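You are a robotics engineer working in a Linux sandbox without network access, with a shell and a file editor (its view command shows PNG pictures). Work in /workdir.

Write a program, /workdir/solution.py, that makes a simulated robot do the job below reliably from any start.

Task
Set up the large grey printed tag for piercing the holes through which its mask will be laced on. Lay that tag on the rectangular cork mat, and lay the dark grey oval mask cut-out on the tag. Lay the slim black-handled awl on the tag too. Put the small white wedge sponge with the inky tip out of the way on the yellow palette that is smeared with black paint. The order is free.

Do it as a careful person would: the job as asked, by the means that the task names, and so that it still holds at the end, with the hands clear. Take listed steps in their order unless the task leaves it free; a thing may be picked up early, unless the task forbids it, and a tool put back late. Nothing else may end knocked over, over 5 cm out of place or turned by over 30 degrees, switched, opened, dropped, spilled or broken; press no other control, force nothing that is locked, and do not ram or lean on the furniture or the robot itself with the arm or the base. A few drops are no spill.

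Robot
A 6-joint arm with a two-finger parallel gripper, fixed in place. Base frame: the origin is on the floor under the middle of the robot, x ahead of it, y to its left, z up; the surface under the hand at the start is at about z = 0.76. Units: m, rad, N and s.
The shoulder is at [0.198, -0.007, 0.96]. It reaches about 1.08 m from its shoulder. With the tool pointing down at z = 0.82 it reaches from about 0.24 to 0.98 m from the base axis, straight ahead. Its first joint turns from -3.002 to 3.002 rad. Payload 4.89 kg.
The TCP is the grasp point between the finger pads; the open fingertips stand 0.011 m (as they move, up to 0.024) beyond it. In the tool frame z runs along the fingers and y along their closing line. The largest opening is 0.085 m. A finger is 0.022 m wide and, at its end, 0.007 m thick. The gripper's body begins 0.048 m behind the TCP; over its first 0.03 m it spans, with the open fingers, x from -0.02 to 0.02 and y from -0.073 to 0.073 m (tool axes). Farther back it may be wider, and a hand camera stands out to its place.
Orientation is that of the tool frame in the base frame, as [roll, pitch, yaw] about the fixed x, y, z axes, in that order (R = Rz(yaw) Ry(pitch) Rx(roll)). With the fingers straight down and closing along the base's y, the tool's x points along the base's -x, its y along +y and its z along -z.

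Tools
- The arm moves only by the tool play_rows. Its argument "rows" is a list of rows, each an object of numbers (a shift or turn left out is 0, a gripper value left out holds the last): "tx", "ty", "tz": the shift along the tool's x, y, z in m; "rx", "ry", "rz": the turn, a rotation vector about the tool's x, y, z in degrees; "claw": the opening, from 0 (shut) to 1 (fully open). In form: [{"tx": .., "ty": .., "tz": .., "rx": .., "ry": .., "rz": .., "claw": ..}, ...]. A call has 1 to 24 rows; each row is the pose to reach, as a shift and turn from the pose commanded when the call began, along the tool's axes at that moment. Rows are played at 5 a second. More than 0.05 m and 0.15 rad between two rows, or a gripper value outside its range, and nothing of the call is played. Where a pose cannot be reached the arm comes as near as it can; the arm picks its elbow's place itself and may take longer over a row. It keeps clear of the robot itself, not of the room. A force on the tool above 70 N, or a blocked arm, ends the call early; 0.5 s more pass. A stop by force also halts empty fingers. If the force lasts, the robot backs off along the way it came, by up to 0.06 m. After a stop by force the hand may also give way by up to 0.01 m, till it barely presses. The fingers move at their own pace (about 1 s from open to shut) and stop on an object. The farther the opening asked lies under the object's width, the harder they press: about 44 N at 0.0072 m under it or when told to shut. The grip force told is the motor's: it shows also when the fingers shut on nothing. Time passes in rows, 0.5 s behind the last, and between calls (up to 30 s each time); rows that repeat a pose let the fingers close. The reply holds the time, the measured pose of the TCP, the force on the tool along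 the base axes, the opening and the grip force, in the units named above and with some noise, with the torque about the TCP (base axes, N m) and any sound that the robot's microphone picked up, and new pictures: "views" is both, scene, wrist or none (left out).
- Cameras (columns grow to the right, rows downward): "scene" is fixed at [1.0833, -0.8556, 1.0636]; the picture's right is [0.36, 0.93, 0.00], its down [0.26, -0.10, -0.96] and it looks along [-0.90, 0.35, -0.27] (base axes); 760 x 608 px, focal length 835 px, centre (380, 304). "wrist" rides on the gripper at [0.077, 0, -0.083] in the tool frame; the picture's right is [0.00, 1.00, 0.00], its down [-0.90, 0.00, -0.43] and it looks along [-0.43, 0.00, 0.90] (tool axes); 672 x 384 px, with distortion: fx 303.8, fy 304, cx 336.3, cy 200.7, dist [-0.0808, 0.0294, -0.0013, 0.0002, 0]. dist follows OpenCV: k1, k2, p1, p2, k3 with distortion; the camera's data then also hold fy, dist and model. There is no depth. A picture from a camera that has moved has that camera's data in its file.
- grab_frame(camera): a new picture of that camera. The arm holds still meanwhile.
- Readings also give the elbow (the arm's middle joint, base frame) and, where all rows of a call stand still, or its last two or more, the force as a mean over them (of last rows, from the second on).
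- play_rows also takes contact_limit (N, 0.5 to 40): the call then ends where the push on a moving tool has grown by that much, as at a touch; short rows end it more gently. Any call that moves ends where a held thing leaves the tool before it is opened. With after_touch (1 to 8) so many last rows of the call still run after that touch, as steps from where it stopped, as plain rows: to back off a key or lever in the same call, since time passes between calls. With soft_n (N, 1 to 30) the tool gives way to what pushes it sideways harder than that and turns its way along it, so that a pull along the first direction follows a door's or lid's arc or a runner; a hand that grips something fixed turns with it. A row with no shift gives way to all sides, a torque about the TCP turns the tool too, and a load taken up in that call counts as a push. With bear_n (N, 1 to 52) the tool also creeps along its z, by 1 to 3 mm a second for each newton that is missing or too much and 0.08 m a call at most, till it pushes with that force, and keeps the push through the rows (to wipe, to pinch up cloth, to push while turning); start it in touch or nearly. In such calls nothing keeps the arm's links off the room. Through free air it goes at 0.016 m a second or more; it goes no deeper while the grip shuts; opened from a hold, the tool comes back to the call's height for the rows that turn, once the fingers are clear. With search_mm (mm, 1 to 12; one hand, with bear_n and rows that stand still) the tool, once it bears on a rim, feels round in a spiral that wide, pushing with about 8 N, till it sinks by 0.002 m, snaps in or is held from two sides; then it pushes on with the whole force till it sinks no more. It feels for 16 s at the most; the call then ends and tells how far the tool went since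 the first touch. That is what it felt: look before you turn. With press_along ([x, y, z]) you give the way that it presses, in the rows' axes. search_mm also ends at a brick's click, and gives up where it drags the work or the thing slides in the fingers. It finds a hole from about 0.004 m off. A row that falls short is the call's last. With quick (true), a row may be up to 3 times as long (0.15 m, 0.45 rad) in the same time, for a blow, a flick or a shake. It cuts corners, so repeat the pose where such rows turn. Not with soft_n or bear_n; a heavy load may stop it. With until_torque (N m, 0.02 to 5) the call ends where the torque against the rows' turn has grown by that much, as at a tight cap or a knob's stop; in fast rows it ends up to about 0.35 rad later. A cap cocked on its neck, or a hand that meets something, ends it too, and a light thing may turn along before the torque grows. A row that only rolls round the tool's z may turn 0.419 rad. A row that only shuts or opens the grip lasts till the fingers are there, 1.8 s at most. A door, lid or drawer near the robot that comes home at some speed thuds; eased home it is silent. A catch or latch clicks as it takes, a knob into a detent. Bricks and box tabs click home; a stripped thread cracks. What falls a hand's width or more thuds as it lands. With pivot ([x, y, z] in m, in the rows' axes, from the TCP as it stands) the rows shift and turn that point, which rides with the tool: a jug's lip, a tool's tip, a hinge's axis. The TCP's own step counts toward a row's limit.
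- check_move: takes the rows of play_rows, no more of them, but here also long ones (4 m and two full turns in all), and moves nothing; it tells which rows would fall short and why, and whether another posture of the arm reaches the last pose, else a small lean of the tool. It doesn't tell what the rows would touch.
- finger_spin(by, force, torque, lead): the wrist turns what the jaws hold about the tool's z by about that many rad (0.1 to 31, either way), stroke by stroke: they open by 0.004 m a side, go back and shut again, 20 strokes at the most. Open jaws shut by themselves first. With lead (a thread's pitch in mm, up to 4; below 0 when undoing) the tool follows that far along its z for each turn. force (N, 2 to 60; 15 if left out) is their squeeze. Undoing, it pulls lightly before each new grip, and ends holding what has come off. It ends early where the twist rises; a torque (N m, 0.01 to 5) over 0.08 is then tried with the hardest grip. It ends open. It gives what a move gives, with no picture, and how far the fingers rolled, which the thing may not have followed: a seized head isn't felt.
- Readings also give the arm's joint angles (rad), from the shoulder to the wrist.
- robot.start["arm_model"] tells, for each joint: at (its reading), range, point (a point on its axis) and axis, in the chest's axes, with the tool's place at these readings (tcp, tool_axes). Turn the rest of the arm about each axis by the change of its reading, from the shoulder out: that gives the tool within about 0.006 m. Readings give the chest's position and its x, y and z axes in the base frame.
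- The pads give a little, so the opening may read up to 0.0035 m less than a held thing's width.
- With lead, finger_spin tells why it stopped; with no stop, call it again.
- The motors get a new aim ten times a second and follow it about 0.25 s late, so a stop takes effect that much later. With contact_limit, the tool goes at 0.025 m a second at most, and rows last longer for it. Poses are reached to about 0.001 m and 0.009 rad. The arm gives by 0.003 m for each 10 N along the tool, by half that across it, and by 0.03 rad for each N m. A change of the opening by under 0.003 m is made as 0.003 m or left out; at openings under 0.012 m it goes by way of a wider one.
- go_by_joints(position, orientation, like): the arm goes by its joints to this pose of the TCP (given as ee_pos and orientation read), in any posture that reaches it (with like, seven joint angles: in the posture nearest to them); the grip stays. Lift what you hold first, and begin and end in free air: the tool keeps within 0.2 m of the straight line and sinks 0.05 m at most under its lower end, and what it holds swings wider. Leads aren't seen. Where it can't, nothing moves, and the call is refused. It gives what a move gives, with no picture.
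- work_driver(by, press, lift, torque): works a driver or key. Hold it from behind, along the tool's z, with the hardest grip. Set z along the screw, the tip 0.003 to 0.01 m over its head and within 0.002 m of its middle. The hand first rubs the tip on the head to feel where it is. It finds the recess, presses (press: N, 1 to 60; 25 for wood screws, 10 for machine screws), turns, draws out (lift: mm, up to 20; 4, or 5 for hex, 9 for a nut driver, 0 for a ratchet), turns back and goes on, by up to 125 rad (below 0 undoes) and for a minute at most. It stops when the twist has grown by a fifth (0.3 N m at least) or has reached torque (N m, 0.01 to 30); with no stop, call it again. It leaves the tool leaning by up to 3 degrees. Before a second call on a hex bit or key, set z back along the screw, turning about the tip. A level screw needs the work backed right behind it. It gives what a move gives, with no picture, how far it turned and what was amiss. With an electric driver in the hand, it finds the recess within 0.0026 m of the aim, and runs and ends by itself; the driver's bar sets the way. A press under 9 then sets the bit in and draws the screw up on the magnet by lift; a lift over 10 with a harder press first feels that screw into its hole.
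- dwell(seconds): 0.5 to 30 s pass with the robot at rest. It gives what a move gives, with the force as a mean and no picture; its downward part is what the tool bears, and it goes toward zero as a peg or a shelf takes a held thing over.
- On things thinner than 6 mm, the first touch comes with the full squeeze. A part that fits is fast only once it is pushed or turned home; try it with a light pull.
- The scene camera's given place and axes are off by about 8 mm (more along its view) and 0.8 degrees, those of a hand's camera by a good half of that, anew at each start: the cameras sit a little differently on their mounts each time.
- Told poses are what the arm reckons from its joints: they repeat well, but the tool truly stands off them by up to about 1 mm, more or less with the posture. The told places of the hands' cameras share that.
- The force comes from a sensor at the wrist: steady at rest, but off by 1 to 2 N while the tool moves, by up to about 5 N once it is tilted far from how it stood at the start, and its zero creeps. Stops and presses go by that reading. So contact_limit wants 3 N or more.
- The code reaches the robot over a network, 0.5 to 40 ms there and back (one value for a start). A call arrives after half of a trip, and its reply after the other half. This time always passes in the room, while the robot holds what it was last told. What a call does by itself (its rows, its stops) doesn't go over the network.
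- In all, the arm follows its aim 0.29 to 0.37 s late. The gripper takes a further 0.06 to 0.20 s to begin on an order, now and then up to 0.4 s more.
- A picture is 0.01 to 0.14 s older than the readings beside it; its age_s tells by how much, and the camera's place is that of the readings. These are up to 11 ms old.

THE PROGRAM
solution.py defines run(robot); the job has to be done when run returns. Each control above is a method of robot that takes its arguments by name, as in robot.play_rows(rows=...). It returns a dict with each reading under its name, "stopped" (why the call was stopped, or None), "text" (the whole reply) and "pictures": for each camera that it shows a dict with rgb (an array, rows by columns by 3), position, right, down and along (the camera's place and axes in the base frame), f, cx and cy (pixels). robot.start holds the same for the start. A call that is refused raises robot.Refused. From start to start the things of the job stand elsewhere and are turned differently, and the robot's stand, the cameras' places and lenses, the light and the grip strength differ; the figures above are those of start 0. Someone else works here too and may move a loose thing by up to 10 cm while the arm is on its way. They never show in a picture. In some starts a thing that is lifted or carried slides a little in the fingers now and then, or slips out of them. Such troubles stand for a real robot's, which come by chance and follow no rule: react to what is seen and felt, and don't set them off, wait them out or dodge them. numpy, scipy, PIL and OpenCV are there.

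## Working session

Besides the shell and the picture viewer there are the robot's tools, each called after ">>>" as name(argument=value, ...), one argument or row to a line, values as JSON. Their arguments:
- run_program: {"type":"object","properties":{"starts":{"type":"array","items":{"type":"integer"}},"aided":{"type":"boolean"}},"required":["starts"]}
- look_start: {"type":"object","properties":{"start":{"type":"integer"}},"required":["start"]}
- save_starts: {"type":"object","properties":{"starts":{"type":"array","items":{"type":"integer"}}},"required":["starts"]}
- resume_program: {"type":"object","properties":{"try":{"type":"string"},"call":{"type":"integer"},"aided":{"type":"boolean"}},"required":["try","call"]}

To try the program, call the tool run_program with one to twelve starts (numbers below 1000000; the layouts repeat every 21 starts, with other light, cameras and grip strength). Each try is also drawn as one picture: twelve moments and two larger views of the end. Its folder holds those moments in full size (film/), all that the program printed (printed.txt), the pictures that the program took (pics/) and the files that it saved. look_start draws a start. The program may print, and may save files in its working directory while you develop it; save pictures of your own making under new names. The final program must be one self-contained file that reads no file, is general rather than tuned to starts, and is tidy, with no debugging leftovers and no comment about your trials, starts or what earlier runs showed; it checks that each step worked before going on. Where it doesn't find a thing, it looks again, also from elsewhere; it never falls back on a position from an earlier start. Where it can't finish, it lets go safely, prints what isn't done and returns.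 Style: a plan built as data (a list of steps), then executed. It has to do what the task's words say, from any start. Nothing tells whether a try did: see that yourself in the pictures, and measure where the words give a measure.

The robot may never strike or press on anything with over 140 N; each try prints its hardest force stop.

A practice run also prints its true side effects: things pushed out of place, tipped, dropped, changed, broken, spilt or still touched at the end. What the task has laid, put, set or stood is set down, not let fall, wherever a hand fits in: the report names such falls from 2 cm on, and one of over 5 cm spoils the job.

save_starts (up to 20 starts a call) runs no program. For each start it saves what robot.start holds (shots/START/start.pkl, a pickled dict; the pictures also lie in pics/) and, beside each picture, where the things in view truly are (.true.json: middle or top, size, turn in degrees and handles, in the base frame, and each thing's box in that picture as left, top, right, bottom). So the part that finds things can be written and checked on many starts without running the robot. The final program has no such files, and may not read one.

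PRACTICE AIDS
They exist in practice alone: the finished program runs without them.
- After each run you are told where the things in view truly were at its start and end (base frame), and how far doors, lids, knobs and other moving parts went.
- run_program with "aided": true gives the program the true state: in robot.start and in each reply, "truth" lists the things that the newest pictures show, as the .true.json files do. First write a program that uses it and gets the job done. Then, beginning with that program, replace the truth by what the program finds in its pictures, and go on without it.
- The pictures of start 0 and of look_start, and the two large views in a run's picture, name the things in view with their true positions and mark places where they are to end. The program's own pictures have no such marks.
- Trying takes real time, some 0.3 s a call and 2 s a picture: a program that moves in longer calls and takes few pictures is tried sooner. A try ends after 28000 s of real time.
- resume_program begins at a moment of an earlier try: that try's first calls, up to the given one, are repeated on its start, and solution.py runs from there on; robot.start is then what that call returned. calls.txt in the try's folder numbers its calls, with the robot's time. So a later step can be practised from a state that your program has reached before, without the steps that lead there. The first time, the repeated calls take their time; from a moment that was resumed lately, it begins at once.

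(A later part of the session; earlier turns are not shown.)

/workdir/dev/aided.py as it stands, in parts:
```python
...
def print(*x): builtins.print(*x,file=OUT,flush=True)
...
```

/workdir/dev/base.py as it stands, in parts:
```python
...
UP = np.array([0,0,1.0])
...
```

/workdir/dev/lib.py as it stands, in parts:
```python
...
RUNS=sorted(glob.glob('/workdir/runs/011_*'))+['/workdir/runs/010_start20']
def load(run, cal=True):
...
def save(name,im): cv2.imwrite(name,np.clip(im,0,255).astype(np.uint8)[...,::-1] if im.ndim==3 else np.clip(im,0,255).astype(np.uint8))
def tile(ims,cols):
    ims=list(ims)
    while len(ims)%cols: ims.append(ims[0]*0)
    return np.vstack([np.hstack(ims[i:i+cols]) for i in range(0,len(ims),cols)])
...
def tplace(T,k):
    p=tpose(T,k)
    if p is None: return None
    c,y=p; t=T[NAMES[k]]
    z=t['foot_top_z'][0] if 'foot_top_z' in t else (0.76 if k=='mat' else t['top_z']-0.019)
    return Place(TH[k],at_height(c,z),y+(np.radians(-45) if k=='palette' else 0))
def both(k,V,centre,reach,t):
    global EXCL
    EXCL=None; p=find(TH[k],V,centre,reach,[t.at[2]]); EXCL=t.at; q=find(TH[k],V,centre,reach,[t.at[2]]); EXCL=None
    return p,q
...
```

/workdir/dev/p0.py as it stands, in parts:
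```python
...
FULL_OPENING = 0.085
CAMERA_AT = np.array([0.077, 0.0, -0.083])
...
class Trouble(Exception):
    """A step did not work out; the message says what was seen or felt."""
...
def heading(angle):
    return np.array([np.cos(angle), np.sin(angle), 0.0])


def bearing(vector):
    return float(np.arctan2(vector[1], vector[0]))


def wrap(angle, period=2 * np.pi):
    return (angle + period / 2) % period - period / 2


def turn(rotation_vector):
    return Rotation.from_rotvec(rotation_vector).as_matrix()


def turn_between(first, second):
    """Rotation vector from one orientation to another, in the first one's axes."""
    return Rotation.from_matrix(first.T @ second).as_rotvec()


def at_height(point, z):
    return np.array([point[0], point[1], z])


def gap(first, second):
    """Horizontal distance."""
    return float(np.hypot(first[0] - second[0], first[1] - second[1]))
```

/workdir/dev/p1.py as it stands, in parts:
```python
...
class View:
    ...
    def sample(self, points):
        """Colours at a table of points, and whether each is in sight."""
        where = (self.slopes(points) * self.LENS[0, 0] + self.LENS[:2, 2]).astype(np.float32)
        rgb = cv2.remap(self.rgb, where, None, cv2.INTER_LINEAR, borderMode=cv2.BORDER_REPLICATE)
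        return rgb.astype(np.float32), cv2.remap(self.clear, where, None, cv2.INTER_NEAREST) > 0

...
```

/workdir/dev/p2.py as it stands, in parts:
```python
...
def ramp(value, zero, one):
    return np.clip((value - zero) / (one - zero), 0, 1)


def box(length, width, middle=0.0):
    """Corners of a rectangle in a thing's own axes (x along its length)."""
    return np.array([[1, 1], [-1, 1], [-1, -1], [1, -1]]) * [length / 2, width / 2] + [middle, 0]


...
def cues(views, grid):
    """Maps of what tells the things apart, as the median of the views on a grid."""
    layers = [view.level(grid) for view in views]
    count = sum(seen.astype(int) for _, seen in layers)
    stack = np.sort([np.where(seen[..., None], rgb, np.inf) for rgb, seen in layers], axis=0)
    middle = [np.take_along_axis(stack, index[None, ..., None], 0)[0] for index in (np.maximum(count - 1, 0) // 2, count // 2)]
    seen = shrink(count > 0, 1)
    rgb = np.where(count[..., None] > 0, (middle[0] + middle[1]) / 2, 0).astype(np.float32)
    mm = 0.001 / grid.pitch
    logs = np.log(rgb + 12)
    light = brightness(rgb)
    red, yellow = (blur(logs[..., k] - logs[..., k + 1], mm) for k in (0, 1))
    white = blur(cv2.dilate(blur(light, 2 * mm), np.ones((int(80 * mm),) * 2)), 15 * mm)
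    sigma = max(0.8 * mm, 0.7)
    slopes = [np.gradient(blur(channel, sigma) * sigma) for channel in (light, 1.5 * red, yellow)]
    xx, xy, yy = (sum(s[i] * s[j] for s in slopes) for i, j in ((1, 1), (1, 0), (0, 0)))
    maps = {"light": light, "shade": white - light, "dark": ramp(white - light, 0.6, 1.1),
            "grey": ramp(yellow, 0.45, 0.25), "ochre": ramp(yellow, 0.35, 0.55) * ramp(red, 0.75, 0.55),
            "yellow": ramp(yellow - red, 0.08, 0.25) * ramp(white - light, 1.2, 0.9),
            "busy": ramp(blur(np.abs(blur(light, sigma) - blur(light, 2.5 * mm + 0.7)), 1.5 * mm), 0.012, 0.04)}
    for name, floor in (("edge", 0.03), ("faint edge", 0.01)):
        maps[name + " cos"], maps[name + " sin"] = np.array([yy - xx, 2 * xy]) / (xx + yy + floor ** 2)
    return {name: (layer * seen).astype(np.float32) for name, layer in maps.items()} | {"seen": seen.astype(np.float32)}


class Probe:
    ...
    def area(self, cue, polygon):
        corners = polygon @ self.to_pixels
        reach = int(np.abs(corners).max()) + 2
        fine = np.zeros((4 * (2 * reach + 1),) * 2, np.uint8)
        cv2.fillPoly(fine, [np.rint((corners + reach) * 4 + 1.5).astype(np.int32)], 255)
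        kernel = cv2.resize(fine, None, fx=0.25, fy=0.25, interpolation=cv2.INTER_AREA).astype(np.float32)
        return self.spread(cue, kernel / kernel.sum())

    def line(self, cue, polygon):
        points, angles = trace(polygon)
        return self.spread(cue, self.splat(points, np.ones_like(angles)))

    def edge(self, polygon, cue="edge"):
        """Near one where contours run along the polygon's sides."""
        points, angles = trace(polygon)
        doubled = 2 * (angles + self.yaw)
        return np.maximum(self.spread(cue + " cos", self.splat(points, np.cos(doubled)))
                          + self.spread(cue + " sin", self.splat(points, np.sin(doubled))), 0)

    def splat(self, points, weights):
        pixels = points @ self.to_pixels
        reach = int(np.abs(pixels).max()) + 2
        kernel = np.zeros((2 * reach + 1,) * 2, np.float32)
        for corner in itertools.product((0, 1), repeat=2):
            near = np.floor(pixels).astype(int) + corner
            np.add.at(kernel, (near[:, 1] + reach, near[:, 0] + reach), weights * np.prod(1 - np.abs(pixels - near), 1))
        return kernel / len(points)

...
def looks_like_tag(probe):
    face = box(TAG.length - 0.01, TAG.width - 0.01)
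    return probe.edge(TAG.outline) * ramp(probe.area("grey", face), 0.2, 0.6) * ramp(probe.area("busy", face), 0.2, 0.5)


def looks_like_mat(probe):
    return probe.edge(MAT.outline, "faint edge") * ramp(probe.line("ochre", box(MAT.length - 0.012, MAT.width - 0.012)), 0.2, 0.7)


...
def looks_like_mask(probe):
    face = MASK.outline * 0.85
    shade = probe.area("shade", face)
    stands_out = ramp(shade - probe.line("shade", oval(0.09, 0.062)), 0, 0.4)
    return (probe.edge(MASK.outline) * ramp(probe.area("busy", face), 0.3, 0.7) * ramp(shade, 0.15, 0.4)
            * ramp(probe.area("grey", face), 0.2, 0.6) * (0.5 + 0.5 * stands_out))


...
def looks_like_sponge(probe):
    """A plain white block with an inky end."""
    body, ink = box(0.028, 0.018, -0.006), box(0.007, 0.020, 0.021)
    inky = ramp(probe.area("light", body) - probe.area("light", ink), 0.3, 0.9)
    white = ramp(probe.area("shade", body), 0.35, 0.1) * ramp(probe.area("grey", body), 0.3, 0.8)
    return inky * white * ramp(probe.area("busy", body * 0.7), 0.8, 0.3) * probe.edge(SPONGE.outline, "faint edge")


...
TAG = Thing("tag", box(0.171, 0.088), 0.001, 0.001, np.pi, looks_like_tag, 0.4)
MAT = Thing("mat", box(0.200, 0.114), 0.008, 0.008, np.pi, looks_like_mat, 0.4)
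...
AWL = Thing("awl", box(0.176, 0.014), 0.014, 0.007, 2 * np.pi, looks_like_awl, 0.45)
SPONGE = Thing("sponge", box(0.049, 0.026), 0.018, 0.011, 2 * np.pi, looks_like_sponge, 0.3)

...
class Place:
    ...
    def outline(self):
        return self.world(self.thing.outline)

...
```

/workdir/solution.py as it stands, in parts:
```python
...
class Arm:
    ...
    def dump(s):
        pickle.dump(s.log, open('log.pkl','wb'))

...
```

View /tmp/s.png

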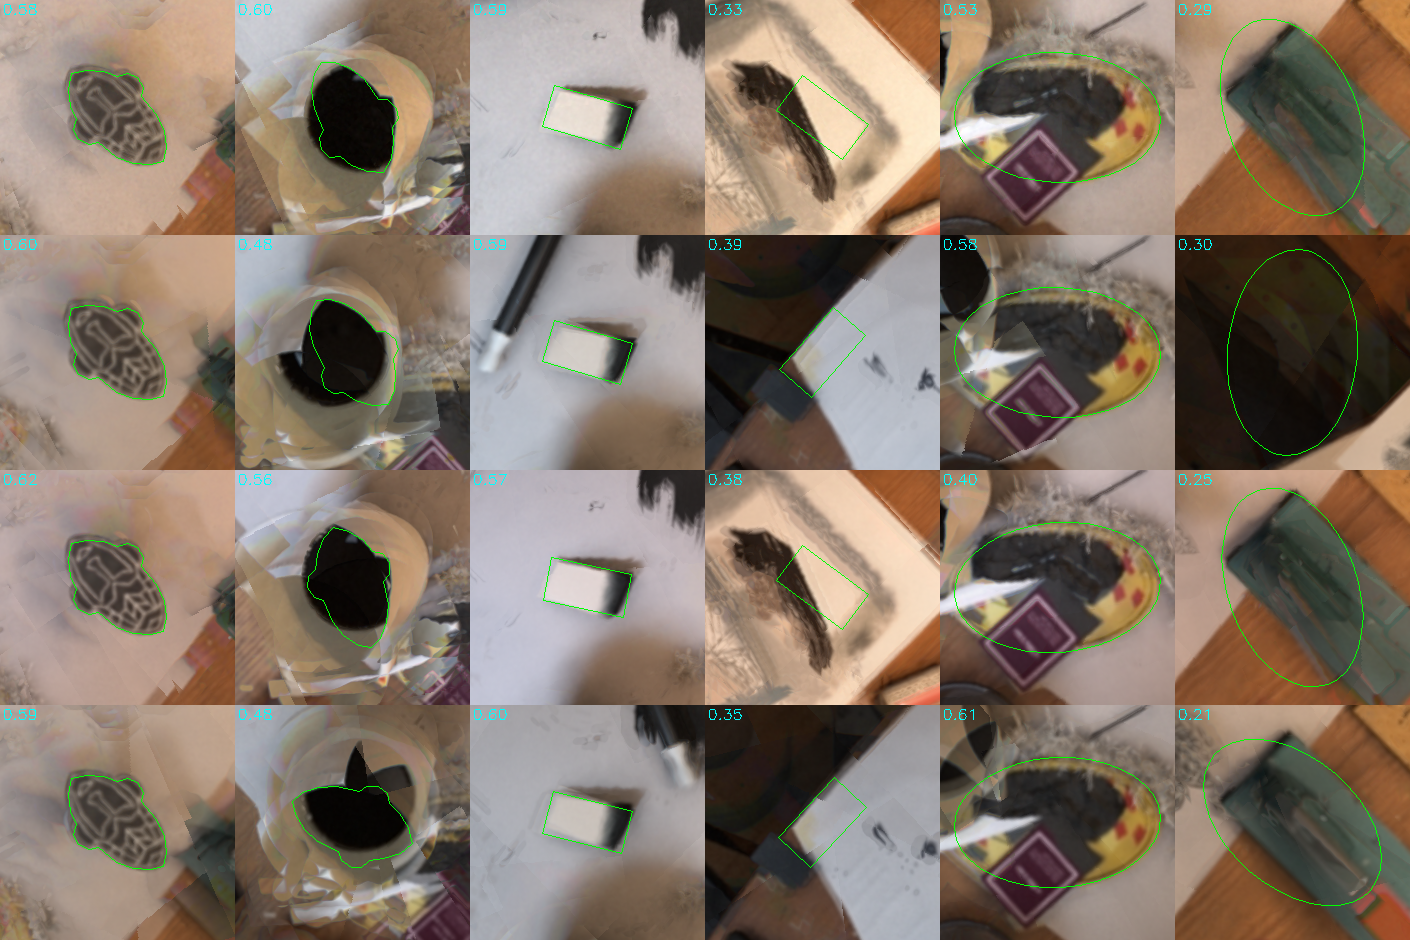

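```bash
cd /workdir && python3 - <<'E'
s=open('dev/p2.py').read()
s=s.replace('''    def splat(self''','''    def framed(self, polygon, cue="edge"):
        """Like edge, but low where one of the sides is missing."""
        sides = [self.edge(np.array(ends), cue) for ends in zip(polygon, np.roll(polygon, -1, 0))]
        return np.prod(np.add(sides, 0.02), axis=0) ** (1 / len(sides))

    def splat(self''')
s=s.replace('return probe.edge(TAG.outline) *','return probe.framed(TAG.outline) *')
s=s.replace('return probe.edge(MAT.outline, "faint edge") * ramp(probe.line("ochre", box(MAT.length - 0.012, MAT.width - 0.012)), 0.2, 0.7)',
 'margin = probe.line("ochre", box(MAT.length - 0.012, MAT.width - 0.012))\n    return probe.framed(MAT.outline, "faint edge") * ramp(margin, 0.2, 0.7)')
s=s.replace('probe.edge(SPONGE.outline, "faint edge")','probe.framed(SPONGE.outline, "faint edge")')
s=s.replace('ramp(yellow - red, 0.08, 0.25) * ramp(white - light, 1.2, 0.9)','ramp(yellow - np.abs(red), 0.08, 0.25) * ramp(yellow, 0.2, 0.35) * ramp(white - light, 1.3, 1.0)')
s=s.replace('ramp(probe.area("busy", face), 0.3, 0.7) * ramp(shade, 0.15, 0.4)','ramp(probe.area("busy", face * 0.7), 0.3, 0.7) * ramp(shade, 0.15, 0.4)\n            * ramp(shade, 1.6, 1.2)')
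s=s.replace('box(0.049, 0.026)','box(0.048, 0.025)')
open('dev/p2.py','w').write(s)
E
cat > /tmp/t.py <<'E'
exec(open('/workdir/dev/lib.py').read())
cv2.setNumThreads(1); rng=np.random.default_rng(0)
cases=[('sponge','sponge'),('sponge hover','sponge'),('sponge done','sponge'),('palette hover','palette'),('sponge done','palette'),('awl','awl'),('awl hover','awl'),('awl done','awl'),('tag','tag'),('tag at edge','tag'),('tag done','tag'),('awl done','tag'),('tag done','mat'),('awl done','mat'),('mask','mask'),('mask done','mask'),('awl done','mask')]
D=[load(r) for r in RUNS]
for tag,k in cases[int(sys.argv[1])::2]:
    o=[]
    for L,T,z in D:
        l=[l for l in L if l['tag']==tag]
        t=l and (tplace(l[-1]['T'],k) or tplace(T,k))
        if not t: o.append('-'); continue
        l=l[-1]; vis=l['view'].sample(t.outline[None]+UP*t.thing.rise)[1].mean()
        p,q=both(k,[l['view']],t.at+heading(rng.uniform(0,7))*0.05,0.12,t)
        o.append('%s%.2f/%.2f %.0f %.0f°'%('' if vis==1 else '*',p.score,q.score,gap(p.at,t.at)*1000,np.degrees(wrap(p.yaw-t.yaw,t.thing.period))))
    print('%-13s %-7s'%(tag,k),'|'.join(o),flush=True)
E
(python3 /tmp/t.py 0 > /tmp/a0 2>&1 & python3 /tmp/t.py 1 > /tmp/a1 2>&1; wait); cat /tmp/a0 /tmp/a1 | sort -k1.15
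```

```text
awl done      awl     *0.67/0.18 4 2°|*0.72/0.08 4 -0°|*0.00/0.00 50 -50°|0.66/0.12 2 0°|0.68/0.13 2 -0°|*0.57/0.14 3 0°|0.67/0.11 1 -0°|*0.63/0.12 3 0°|*0.00/0.00 50 -164°
awl hover     awl     *0.70/0.22 4 -0°|0.53/0.15 4 -1°|*0.75/0.32 4 -1°|0.63/0.28 3 -0°|0.52/0.20 3 -1°|*0.64/0.15 4 -0°|0.79/0.27 2 0°|*0.67/0.23 4 1°|0.40/0.09 4 0°
awl           awl     *0.79/0.32 3 -1°|*0.71/0.39 0 -1°|*0.75/0.28 21 180°|*0.80/0.30 1 -0°|0.66/0.35 2 -1°|0.70/0.39 1 -0°|0.69/0.27 1 0°|0.74/0.36 5 -2°|0.40/0.10 4 0°
awl done      mask    *0.34/0.34 69 -50°|*0.34/0.34 95 -36°|*0.27/0.27 57 83°|*0.32/0.32 95 154°|*0.35/0.35 59 176°|*0.37/0.37 69 -48°|*0.33/0.33 93 -33°|*0.37/0.37 69 -48°|*0.34/0.32 29 137°
mask done     mask    *0.35/0.28 28 137°|0.57/0.30 1 1°|*0.25/0.25 64 -114°|*0.34/0.33 30 137°|*0.32/0.30 2 -2°|*0.28/0.28 100 88°|*0.32/0.32 95 86°|*0.32/0.32 30 137°|*0.29/0.29 100 86°
mask          mask    0.63/0.32 2 2°|*0.18/0.18 154 135°|*0.55/0.15 0 2°|*0.41/0.41 99 -35°|0.66/0.18 1 2°|0.66/0.36 1 2°|0.64/0.17 1 2°|*0.41/0.41 97 -40°|0.62/0.25 2 2°
awl done      mat     *0.57/0.36 1 -1°|*0.58/0.34 1 0°|*0.62/0.50 1 0°|*0.60/0.33 0 0°|*0.62/0.38 0 0°|*0.55/0.34 1 -1°|*0.57/0.43 1 -1°|*0.57/0.34 1 -1°|*0.43/0.32 2 -1°
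tag done      mat     *0.63/0.56 1 -1°|*0.58/0.39 2 -1°|0.77/0.50 1 0°|*0.63/0.33 1 0°|*0.63/0.56 0 0°|*0.55/0.34 2 -1°|*0.58/0.48 1 -1°|*0.57/0.33 1 -1°|*0.49/0.37 1 -1°
palette hover palette 0.55/0.13 2 -2°|0.63/0.16 2 -2°|0.64/0.20 4 -2°|0.58/0.14 1 -2°|0.53/0.12 3 -2°|0.57/0.12 2 -2°|0.52/0.13 2 -2°|0.56/0.14 2 -2°|0.53/0.15 6 0°
sponge done   palette 0.75/0.10 1 2°|0.76/0.12 1 0°|0.77/0.10 3 2°|0.72/0.08 2 0°|0.71/0.07 2 0°|0.72/0.09 1 0°|0.71/0.07 2 0°|0.74/0.09 1 2°|0.74/0.09 1 0°
sponge done   sponge  0.67/0.18 6 102°|0.70/0.21 6 104°|0.77/0.25 12 -75°|0.74/0.22 7 104°|0.69/0.20 6 104°|0.77/0.17 6 103°|0.74/0.19 6 103°|0.69/0.18 5 102°|0.65/0.12 6 103°
sponge hover  sponge  0.70/0.17 7 -4°|0.69/0.27 7 -3°|0.64/0.23 6 -1°|0.66/0.33 7 -1°|0.65/0.19 7 -1°|0.59/0.23 5 -1°|0.65/0.22 7 -1°|0.66/0.24 6 -1°|0.69/0.17 7 -1°
sponge        sponge  0.78/0.25 7 -1°|0.77/0.18 6 -1°|0.77/0.25 5 -1°|0.78/0.22 6 -1°|0.77/0.25 6 -1°|0.76/0.20 4 -1°|0.77/0.25 5 -1°|0.77/0.25 5 -1°|0.78/0.22 6 -1°
awl done      tag     *0.35/0.19 5 -0°|*0.43/0.20 2 1°|*0.07/0.07 71 -2°|*0.42/0.18 2 2°|*0.50/0.22 1 0°|*0.35/0.25 2 1°|*0.45/0.20 1 -0°|*0.29/0.21 4 1°|*0.56/0.26 1 -1°
tag done      tag     *0.53/0.24 1 -0°|*0.51/0.21 3 -0°|*0.07/0.07 128 -46°|*0.60/0.27 1 1°|*0.57/0.24 1 1°|*0.49/0.26 1 1°|*0.53/0.19 1 -0°|*0.49/0.21 1 -0°|*0.52/0.21 1 -0°
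tag at edge   tag     0.82/0.31 1 -1°|0.83/0.31 2 0°|*0.60/0.60 45 2°|0.81/0.39 1 0°|0.79/0.28 1 0°|0.78/0.26 2 0°|0.81/0.26 0 0°|0.80/0.50 0 0°|0.79/0.53 1 0°
tag           tag     0.86/0.32 0 0°|0.87/0.33 2 0°|0.87/0.33 1 0°|0.87/0.25 1 0°|0.86/0.34 1 0°|0.87/0.27 3 0°|0.88/0.34 0 0°|0.87/0.30 2 0°|0.87/0.33 1 0°
```

```bash
cd /workdir && cat > dev/p3.py <<'E'

# --------------------------------------------------------------------- arm

@dataclass
class Pose:
    """The TCP's place, the tool's axes and the opening of the fingers."""
    at: np.ndarray
    axes: np.ndarray
    opening: float

    def moved(self, shift):
        return Pose(self.at + shift, self.axes, self.opening)

    def opened(self, opening):
        return Pose(self.at, self.axes, opening)

    def world(self, points):
        return self.at + points @ self.axes.T


def downward(yaw):
    """Fingers straight down, the camera on the side that yaw points to."""
    return np.column_stack([heading(yaw), heading(yaw - np.pi / 2), -UP])


def slanted(yaw, pitch, side):
    """One finger over the other, pointing along yaw and down by pitch; side +1 has the camera on the left."""
    x, z = side * heading(yaw + np.pi / 2), heading(yaw) * np.cos(pitch) - UP * np.sin(pitch)
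    return np.column_stack([x, np.cross(z, x), z])


def finger_reach(opening):
    """How far the fingertips stand beyond the TCP; they swing on links."""
    return np.sqrt(0.0575 ** 2 - (0.037 - (FULL_OPENING - opening) / 2) ** 2) - 0.033


def hand_balls(opening):
    """The hand as balls (x, y, z, radius) in the tool frame."""
    half, tip = opening / 2, finger_reach(opening)
    finger = [(x, half + 0.004, tip - back, 0.005) for x in (-0.006, 0.006) for back in (0.005, 0.015, 0.025)]
    finger += [(0, half + 0.011, tip - 0.04, 0.014), (0, 0.6 * half + 0.03, tip - 0.065, 0.017), (0, 0.056, -0.068, 0.018)]
    balls = finger + [(x, -y, z, r) for x, y, z, r in finger]
    balls += [(0, 0, -0.085, 0.04), (0, 0, -0.125, 0.042), (0, 0, -0.17, 0.042)]
    balls += [(0.072, y, -0.097, 0.02) for y in (-0.025, 0, 0.025)] + [(-0.05, 0, z, 0.02) for z in (-0.075, -0.1)]
    return np.array(balls)


class Chain:
    """The arm's kinematics, from the model that the robot gives."""

    def __init__(self, start):
        model = start["arm_model"]
        chest, chest_axes = np.array(start["chest position"]), np.array(start["chest axes"])
        real = [k for k, axis in enumerate(model["axis"]) if np.any(axis)]
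        self.home = np.array(model["at"])[real]
        self.low, self.high = np.array(model["range"])[real].T
        self.points = chest + np.array(model["point"])[real] @ chest_axes
        self.axes = np.array(model["axis"])[real] @ chest_axes
        self.axes /= np.linalg.norm(self.axes, axis=1, keepdims=True)
        self.tcp = chest + np.array(model["tcp"]) @ chest_axes
        self.tool = Rotation.from_euler("xyz", start["orientation"]).as_matrix()
        self.base = at_height(self.points[0], 0)

    def forward(self, angles):
        """The TCP, the tool's axes, and each joint's point and axis."""
        rotation, shift, points, axes = np.eye(3), np.zeros(3), [], []
        for step, point, axis in zip(turn(self.axes * (angles - self.home)[:, None]), self.points, self.axes):
            points.append(rotation @ point + shift)
            axes.append(rotation @ axis)
            rotation = rotation @ step
            shift = points[-1] - rotation @ point
        return rotation @ self.tcp + shift, rotation @ self.tool, np.array(points), np.array(axes)

    def solve(self, pose, spare=0.0):
        """Joint angles in the start's posture, or None if they are not within their ranges by spare."""
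        angles = self.home.copy()
        angles[0] += wrap(bearing(pose.at - self.base) - bearing(self.tcp - self.base))
        axes = self.forward(angles)[1]
        angles[5] += turn_between(axes, pose.axes)[2]
        for _ in range(30):
            tcp, axes, points, joint_axes = self.forward(angles)
            error = np.concatenate([pose.at - tcp, axes @ turn_between(axes, pose.axes)])
            if np.abs(error).max() < 1e-4:
                angles[5] = wrap(angles[5])
                return angles if np.all((angles > self.low + spare) & (angles < self.high - spare)) else None
            jacobian = np.vstack([np.cross(joint_axes, tcp - points).T, joint_axes.T])
            change = np.linalg.solve(jacobian.T @ jacobian + 1e-5 * np.eye(6), jacobian.T @ error)
            angles += change * min(1.0, 0.4 / np.abs(change).max())
            angles[2] = max(angles[2], 0.02)
        return None

    def reaches(self, *poses):
        return all(self.solve(pose, 0.15) is not None for pose in poses)

    def wrist_balls(self, angles):
        points = self.forward(angles)[2]
        return np.column_stack([points[3:5], [0.065, 0.065]])


class Arm:
    """Moves the tool through poses given in the base frame."""

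    def __init__(self, robot):
        self.robot = robot
        self.chain = Chain(robot.start)
        self.reading = robot.start
        self.aim = self.pose

    @property
    def pose(self):
        axes = Rotation.from_euler("xyz", self.reading["orientation"]).as_matrix()
        return Pose(np.array(self.reading["ee_pos"]), axes, min(self.reading["opening"], FULL_OPENING))

    def settle(self):
        """Reckon further moves from where the tool really is."""
        self.aim = self.pose.opened(self.aim.opening)

    def steps(self, way, stride, swing):
        poses, last = [], self.aim
        for pose in way:
            rotation = turn_between(last.axes, pose.axes)
            count = int(max(np.linalg.norm(pose.at - last.at) / stride, np.linalg.norm(rotation) / swing)) + 1
            for part in np.arange(1, count + 1) / count:
                poses.append(Pose(last.at + (pose.at - last.at) * part, last.axes @ turn(rotation * part),
                                  last.opening + (pose.opening - last.opening) * part))
            last = pose
        return poses

    def row(self, pose):
        shift = (pose.at - self.aim.at) @ self.aim.axes
        rotation = np.degrees(turn_between(self.aim.axes, pose.axes))
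        values = (*shift, *rotation, np.clip(pose.opening / FULL_OPENING, 0, 1))
        return dict(zip(("tx", "ty", "tz", "rx", "ry", "rz", "claw"), map(float, values)))

    def play(self, way, stride=0.04, swing=0.13, **options):
        """Go through the poses; returns why the robot stopped early, or None."""
        poses = self.steps(way, stride, swing)
        for first in range(0, len(poses), 24):
            part = poses[first:first + 24]
            self.reading = self.robot.play_rows(rows=[self.row(pose) for pose in part], **options)
            self.aim = part[-1]
            stopped = self.reading["stopped"]
            if not stopped and (np.linalg.norm(self.pose.at - self.aim.at) > 0.01
                                or np.linalg.norm(turn_between(self.pose.axes, self.aim.axes)) > 0.08):
                stopped = "the arm fell short"
            if stopped:
                self.settle()
                return stopped
        return None

    def move(self, *way, **options):
        stopped = self.play(way, **options)
        if stopped:
            raise Trouble(stopped)

    def set_opening(self, opening):
        self.move(*[self.aim.opened(opening)] * 3)
E
cat > /tmp/job.py <<'E'
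import pickle
def run(robot):
    arm=Arm(robot); log=[]
    arm.move(Pose(arm.aim.at*[1,1,0]+UP*1.05,arm.aim.axes,0.085))
    for yaw,w in ((160,0.085),(160,0.03),(115,0.03),(70,0.03),(250,0.03)):
        g=Pose(np.array([0.55,-0.6,0.93]),downward(np.radians(yaw)),w)
        q=arm.chain.solve(g); arm.move(g); arm.settle()
        print(np.round(q,3),arm.reading['joint angles'])
        log.append((arm.pose.at,arm.pose.axes,arm.pose.opening,robot.grab_frame(camera='scene')['pictures']['scene'],arm.chain.wrist_balls(q)))
    pickle.dump(log,open('hand.pkl','wb'))
E
cat dev/p0.py dev/p1.py dev/p2.py dev/p3.py /tmp/job.py | grep -v '#DEV' > solution.py
```

```text
(no output)
```

>>> run_program(
  starts=[0],
  aided=true,
)

```text
start 0: the program crashed; ended at 15 s after 10 calls; force stops 0; side effects: none; picture: runs/012_start0/film.png
truly, at the start (base frame, m): printed tag middle [0.42, -0.517, 0.761], turned -137.0 degrees; cork piercing mat top [0.665, -0.615, 0.768], turned -135.0 degrees; mask cut-out middle [0.424, -0.665, 0.804], turned -135.0 degrees; awl middle [0.159, -0.488, 0.767], turned 4.0 degrees; wedge sponge middle [0.23, -0.588, 0.767]; paint palette middle [0.3, -0.761, 0.765], turned -135.0 degrees; ink roller middle [0.041, -0.647, 0.77], turned -135.0 degrees; coffee mug middle [0.222, -0.712, 0.81], turned -127.0 degrees; short eyelash yarn middle [0.327, -0.628, 0.761]; rubber roller middle [0.073, -0.679, 0.777], turned to -0.0 degrees (shut 0.0, open 360.0); cord offcut middle [0.339, -0.701, 0.761]; thread spool middle [0.424, -0.665, 0.782], turned -135.0 degrees; leaf stencil middle [0.52, -0.366, 0.761], its own corners [[0.53, -0.233, 0.761], [0.413, -0.285, 0.761], [0.509, -0.499, 0.76], [0.626, -0.447,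 0.761]], 100% lying open; computer mouse middle [0.106, -0.76, 0.773], turned -135.0 degrees; long eyelash yarn middle [0.338, -0.733, 0.761]; plastic spatula middle [0.238, -0.765, 0.764], turned -135.0 degrees
truly, at the end (base frame, m): printed tag middle [0.42, -0.517, 0.761], turned -137.0 degrees; cork piercing mat top [0.665, -0.615, 0.768], turned -135.0 degrees; mask cut-out middle [0.424, -0.665, 0.804], turned -135.0 degrees; awl middle [0.159, -0.488, 0.767], turned 4.0 degrees; wedge sponge middle [0.23, -0.588, 0.767]; paint palette middle [0.3, -0.761, 0.765], turned -135.0 degrees; punch lever middle [0.549, -0.733, 0.826], turned to -0.0 degrees (shut 0.0, open 24.0); punch pin middle [0.514, -0.698, 0.787], slid to -0.0 (shut 0.0, open 0.006); lever punch middle [0.543, -0.727, 0.782], turned -135.0 degrees; cork piercing mat middle [0.665, -0.615, 0.764], turned -135.0 degrees; thread spool middle [0.424, -0.665, 0.782], turned -135.0 degrees; lid middle [0.648, -0.454, 0.818], turned 15.0 degrees; medium jar middle [0.648, -0.454, 0.79], turned 15.0 degrees; brick stencil middle [0.598, -0.444, 0.76], its own corners [[0.597, -0.37, 0.76], [0.546, -0.391, 0.76], [0.598, -0.519, 0.76], [0.649, -0.498, 0.76]], 100% lying open; shallow paint pot middle [0.645, -0.405, 0.768], turned -135.0 degrees; short eyelash yarn middle [0.327, -0.628, 0.761]
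truly, parts that move: rubber roller turns from 0 (shut) to 360 (open) degrees: -0 at the start, -0 to -0 on the way, -0 at the end; punch lever turns from 0 (shut) to 24 (open) degrees: -0 at the start, -0 to -0 on the way, -0 at the end; punch pin slides from 0 (shut) to 6 (open) mm: -0 at the start, -0 to -0 on the way, -0 at the end
[-1.06   0.734  1.104  1.838  1.571 -0.711] [-1.059, 0.738, 0.0, 1.096, 1.826, 1.573, -0.712]
[-1.06   0.734  1.104  1.838  1.571 -0.711] [-1.059, 0.731, 0.0, 1.11, 1.847, 1.571, -0.707]
[-1.06   0.734  1.104  1.838  1.571  0.074] [-1.061, 0.733, 0.0, 1.105, 1.84, 1.567, 0.072]
[-1.06   0.734  1.103  1.837  1.571  0.86 ] [-1.059, 0.737, 0.0, 1.098, 1.831, 1.576, 0.862]
Traceback (most recent call last):
  File "solution.py", line 587, in run
    q=arm.chain.solve(g); arm.move(g); arm.settle()
                          ~~~~~~~~^^^
  File "solution.py", line 577, in move
    raise Trouble(stopped)
<run_path>.Trouble: the arm fell short
```

```bash
cd /workdir && sed -i 's/((160,0.085),(160,0.03),(115,0.03),(70,0.03),(250,0.03))/((160,0.085),(160,0.03),(115,0.03),(70,0.03))/; s/        print(np.round(q,3).*//' /tmp/job.py && cat dev/p0.py dev/p1.py dev/p2.py dev/p3.py /tmp/job.py | grep -v '#DEV' > solution.py
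```

```text
(no output)
```

>>> run_program(
  starts=[0],
  aided=true,
)

```text
start 0: the program ran to its end; ended at 10 s after 9 calls; force stops 0; side effects: none; picture: runs/013_start0/film.png
truly, at the start (base frame, m): printed tag middle [0.42, -0.517, 0.761], turned -137.0 degrees; cork piercing mat top [0.665, -0.615, 0.768], turned -135.0 degrees; mask cut-out middle [0.424, -0.665, 0.804], turned -135.0 degrees; awl middle [0.159, -0.488, 0.767], turned 4.0 degrees; wedge sponge middle [0.23, -0.588, 0.767]; paint palette middle [0.3, -0.761, 0.765], turned -135.0 degrees; ink roller middle [0.041, -0.647, 0.77], turned -135.0 degrees; coffee mug middle [0.222, -0.712, 0.81], turned -127.0 degrees; short eyelash yarn middle [0.327, -0.628, 0.761]; rubber roller middle [0.073, -0.679, 0.777], turned to -0.0 degrees (shut 0.0, open 360.0); cord offcut middle [0.339, -0.701, 0.761]; thread spool middle [0.424, -0.665, 0.782], turned -135.0 degrees; leaf stencil middle [0.52, -0.366, 0.761], its own corners [[0.53, -0.233, 0.761], [0.413, -0.285, 0.761], [0.509, -0.499, 0.76], [0.626, -0.447, 0.761]], 100% lying open; computer mouse middle [0.106, -0.76, 0.773], turned -135.0 degrees; long eyelash yarn middle [0.338, -0.733, 0.761]; plastic spatula middle [0.238, -0.765, 0.764], turned -135.0 degrees
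truly, at the end (base frame, m): printed tag middle [0.42, -0.517, 0.761], turned -137.0 degrees; cork piercing mat top [0.665, -0.615, 0.768], turned -135.0 degrees; mask cut-out middle [0.424, -0.665, 0.804], turned -135.0 degrees; awl middle [0.159, -0.488, 0.767], turned 4.0 degrees; wedge sponge middle [0.23, -0.588, 0.767]; paint palette middle [0.3, -0.761, 0.765], turned -135.0 degrees; punch lever middle [0.549, -0.733, 0.826], turned to -0.0 degrees (shut 0.0, open 24.0); punch pin middle [0.514, -0.698, 0.787], slid to -0.0 (shut 0.0, open 0.006); lever punch middle [0.543, -0.727, 0.782], turned -135.0 degrees; cork piercing mat middle [0.665, -0.615, 0.764], turned -135.0 degrees; thread spool middle [0.424, -0.665, 0.782], turned -135.0 degrees; lid middle [0.648, -0.454, 0.818], turned 15.0 degrees; medium jar middle [0.648, -0.454, 0.79], turned 15.0 degrees; brick stencil middle [0.598, -0.444, 0.76], its own corners [[0.597, -0.37, 0.76], [0.546, -0.391, 0.76], [0.598, -0.519, 0.76], [0.649, -0.498, 0.76]], 100% lying open; shallow paint pot middle [0.645, -0.405, 0.768], turned -135.0 degrees; short eyelash yarn middle [0.327, -0.628, 0.761]
truly, parts that move: rubber roller turns from 0 (shut) to 360 (open) degrees: -0 at the start, -0 to -0 on the way, -0 at the end; punch lever turns from 0 (shut) to 24 (open) degrees: -0 at the start, -0 to -0 on the way, -0 at the end; punch pin slides from 0 (shut) to 6 (open) mm: -0 at the start, -0 to -0 on the way, -0 at the end
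```

```bash
cd /workdir && cat > /tmp/t.py <<'E'
exec(open('/workdir/dev/lib.py').read())
ims=[]
for at,axes,w,pic,wb in pickle.load(open('/workdir/runs/013_start0/hand.pkl','rb')):
    im=cv2.resize((255*(pic['rgb']/255.)**0.5).astype(np.uint8),None,fx=1.5,fy=1.5)
    b=hand_balls(w); b[:,:3]=Pose(at,axes,w).world(b[:,:3])
    for x in np.vstack([b,wb]):
        q=np.array([pic['right'],pic['down'],pic['along']])@(x[:3]-pic['position'])
        cv2.circle(im,(int(1.5*(q[0]/q[2]*pic['f']+pic['cx'])),int(1.5*(q[1]/q[2]*pic['f']+pic['cy']))),int(1.5*x[3]/q[2]*pic['f']),(0,255,0),1)
    ims.append(im[:560,350:900])
save('/tmp/s.png',tile(ims,2))
E
python3 /tmp/t.py
```

```text
(no output)
```

View /tmp/s.png

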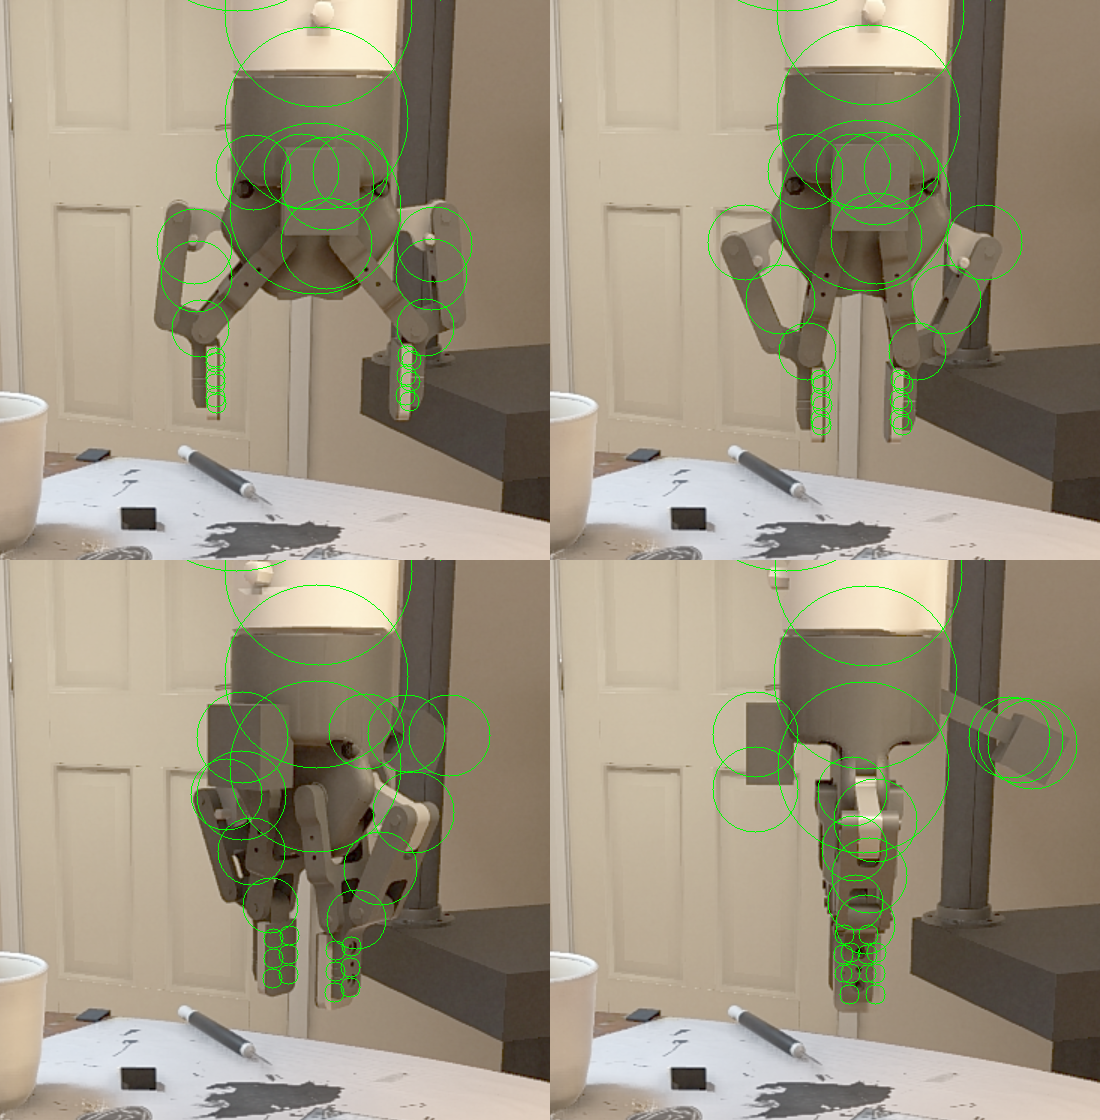

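```bash
cd /workdir && python3 - <<'E'
s=open('dev/p3.py').read()
s=s.replace("""    balls += [(0.072, y, -0.097, 0.02) for y in (-0.025, 0, 0.025)] + [(-0.05, 0, z, 0.02) for z in (-0.075, -0.1)]
""","""    balls += [(0.08, 0, -0.094, 0.024), (0.05, 0, -0.108, 0.012), (-0.046, 0, -0.085, 0.019), (-0.046, 0, -0.103, 0.019)]
""")
open('dev/p3.py','w').write(s)
E
cat > /tmp/job.py <<'E'
import pickle
def look_pose(point, height, yaw, tilt=np.zeros(3)):
    axes = turn(tilt) @ downward(yaw) @ turn([0, np.radians(13), 0])
    return Pose(point + turn(tilt) @ UP * height - axes @ CAMERA_AT, axes, FULL_OPENING)
def travel(arm, goal):
    ch=arm.chain; a,b=ch.solve(arm.aim),ch.solve(goal)
    n=int(np.abs(b-a).max()/0.1)+1
    arm.move(*[Pose(*ch.forward(a+(b-a)*k/n)[:2],goal.opening) for k in range(1,n+1)],goal); arm.settle()
def run(robot):
    arm=Arm(robot); log=[]; ch=arm.chain
    def shot(tag):
        rep=robot.grab_frame(camera='wrist'); log.append(dict(tag=tag,pic=rep['pictures']['wrist'],pos=arm.pose.at,rot=arm.pose.axes,truth=rep.get('truth'),opening=arm.pose.opening))
    arm.move(Pose(at_height(arm.aim.at,max(arm.aim.at[2],1.0)),arm.aim.axes,0.085))
    p=robot.start['pictures']['scene']; d=p['along']+p['down']*(0.6*len(p['rgb'])-p['cy'])/p['f']; c=p['position']+d*(0.76-p['position'][2])/d[2]
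    r,b=gap(c,ch.base),bearing(c-ch.base)
    for k,(dr,face) in enumerate(((-0.1,270),(0.06,180),(0.2,90))):
        for s in (-24,-8,8,24)[::(-1)**k]:
            bb=b+np.radians(s)
            for back in np.arange(0,0.2,0.02):
                g=look_pose(ch.base+heading(bb)*(r+dr-back)+UP*0.76,0.36,bb+np.radians(face))
                if ch.reaches(g): break
            travel(arm,g); shot('survey')
    T={t['name']:t for l in log for t in l['truth']}
    for n,yaws in (('paint palette',(90,200)),('mask cut-out',(60,215))):
        for y in yaws:
            for back in np.arange(0,0.2,0.02):
                g=look_pose(at_height(T[n]['centre'],0.76)-heading(b)*back,0.28,np.radians(y))
                if ch.reaches(g): break
            travel(arm,g); shot(n)
    pickle.dump(log,open('log.pkl','wb'))
E
cat dev/p0.py dev/p1.py dev/p2.py dev/p3.py /tmp/job.py | grep -v '#DEV' > solution.py
```

```text
(no output)
```

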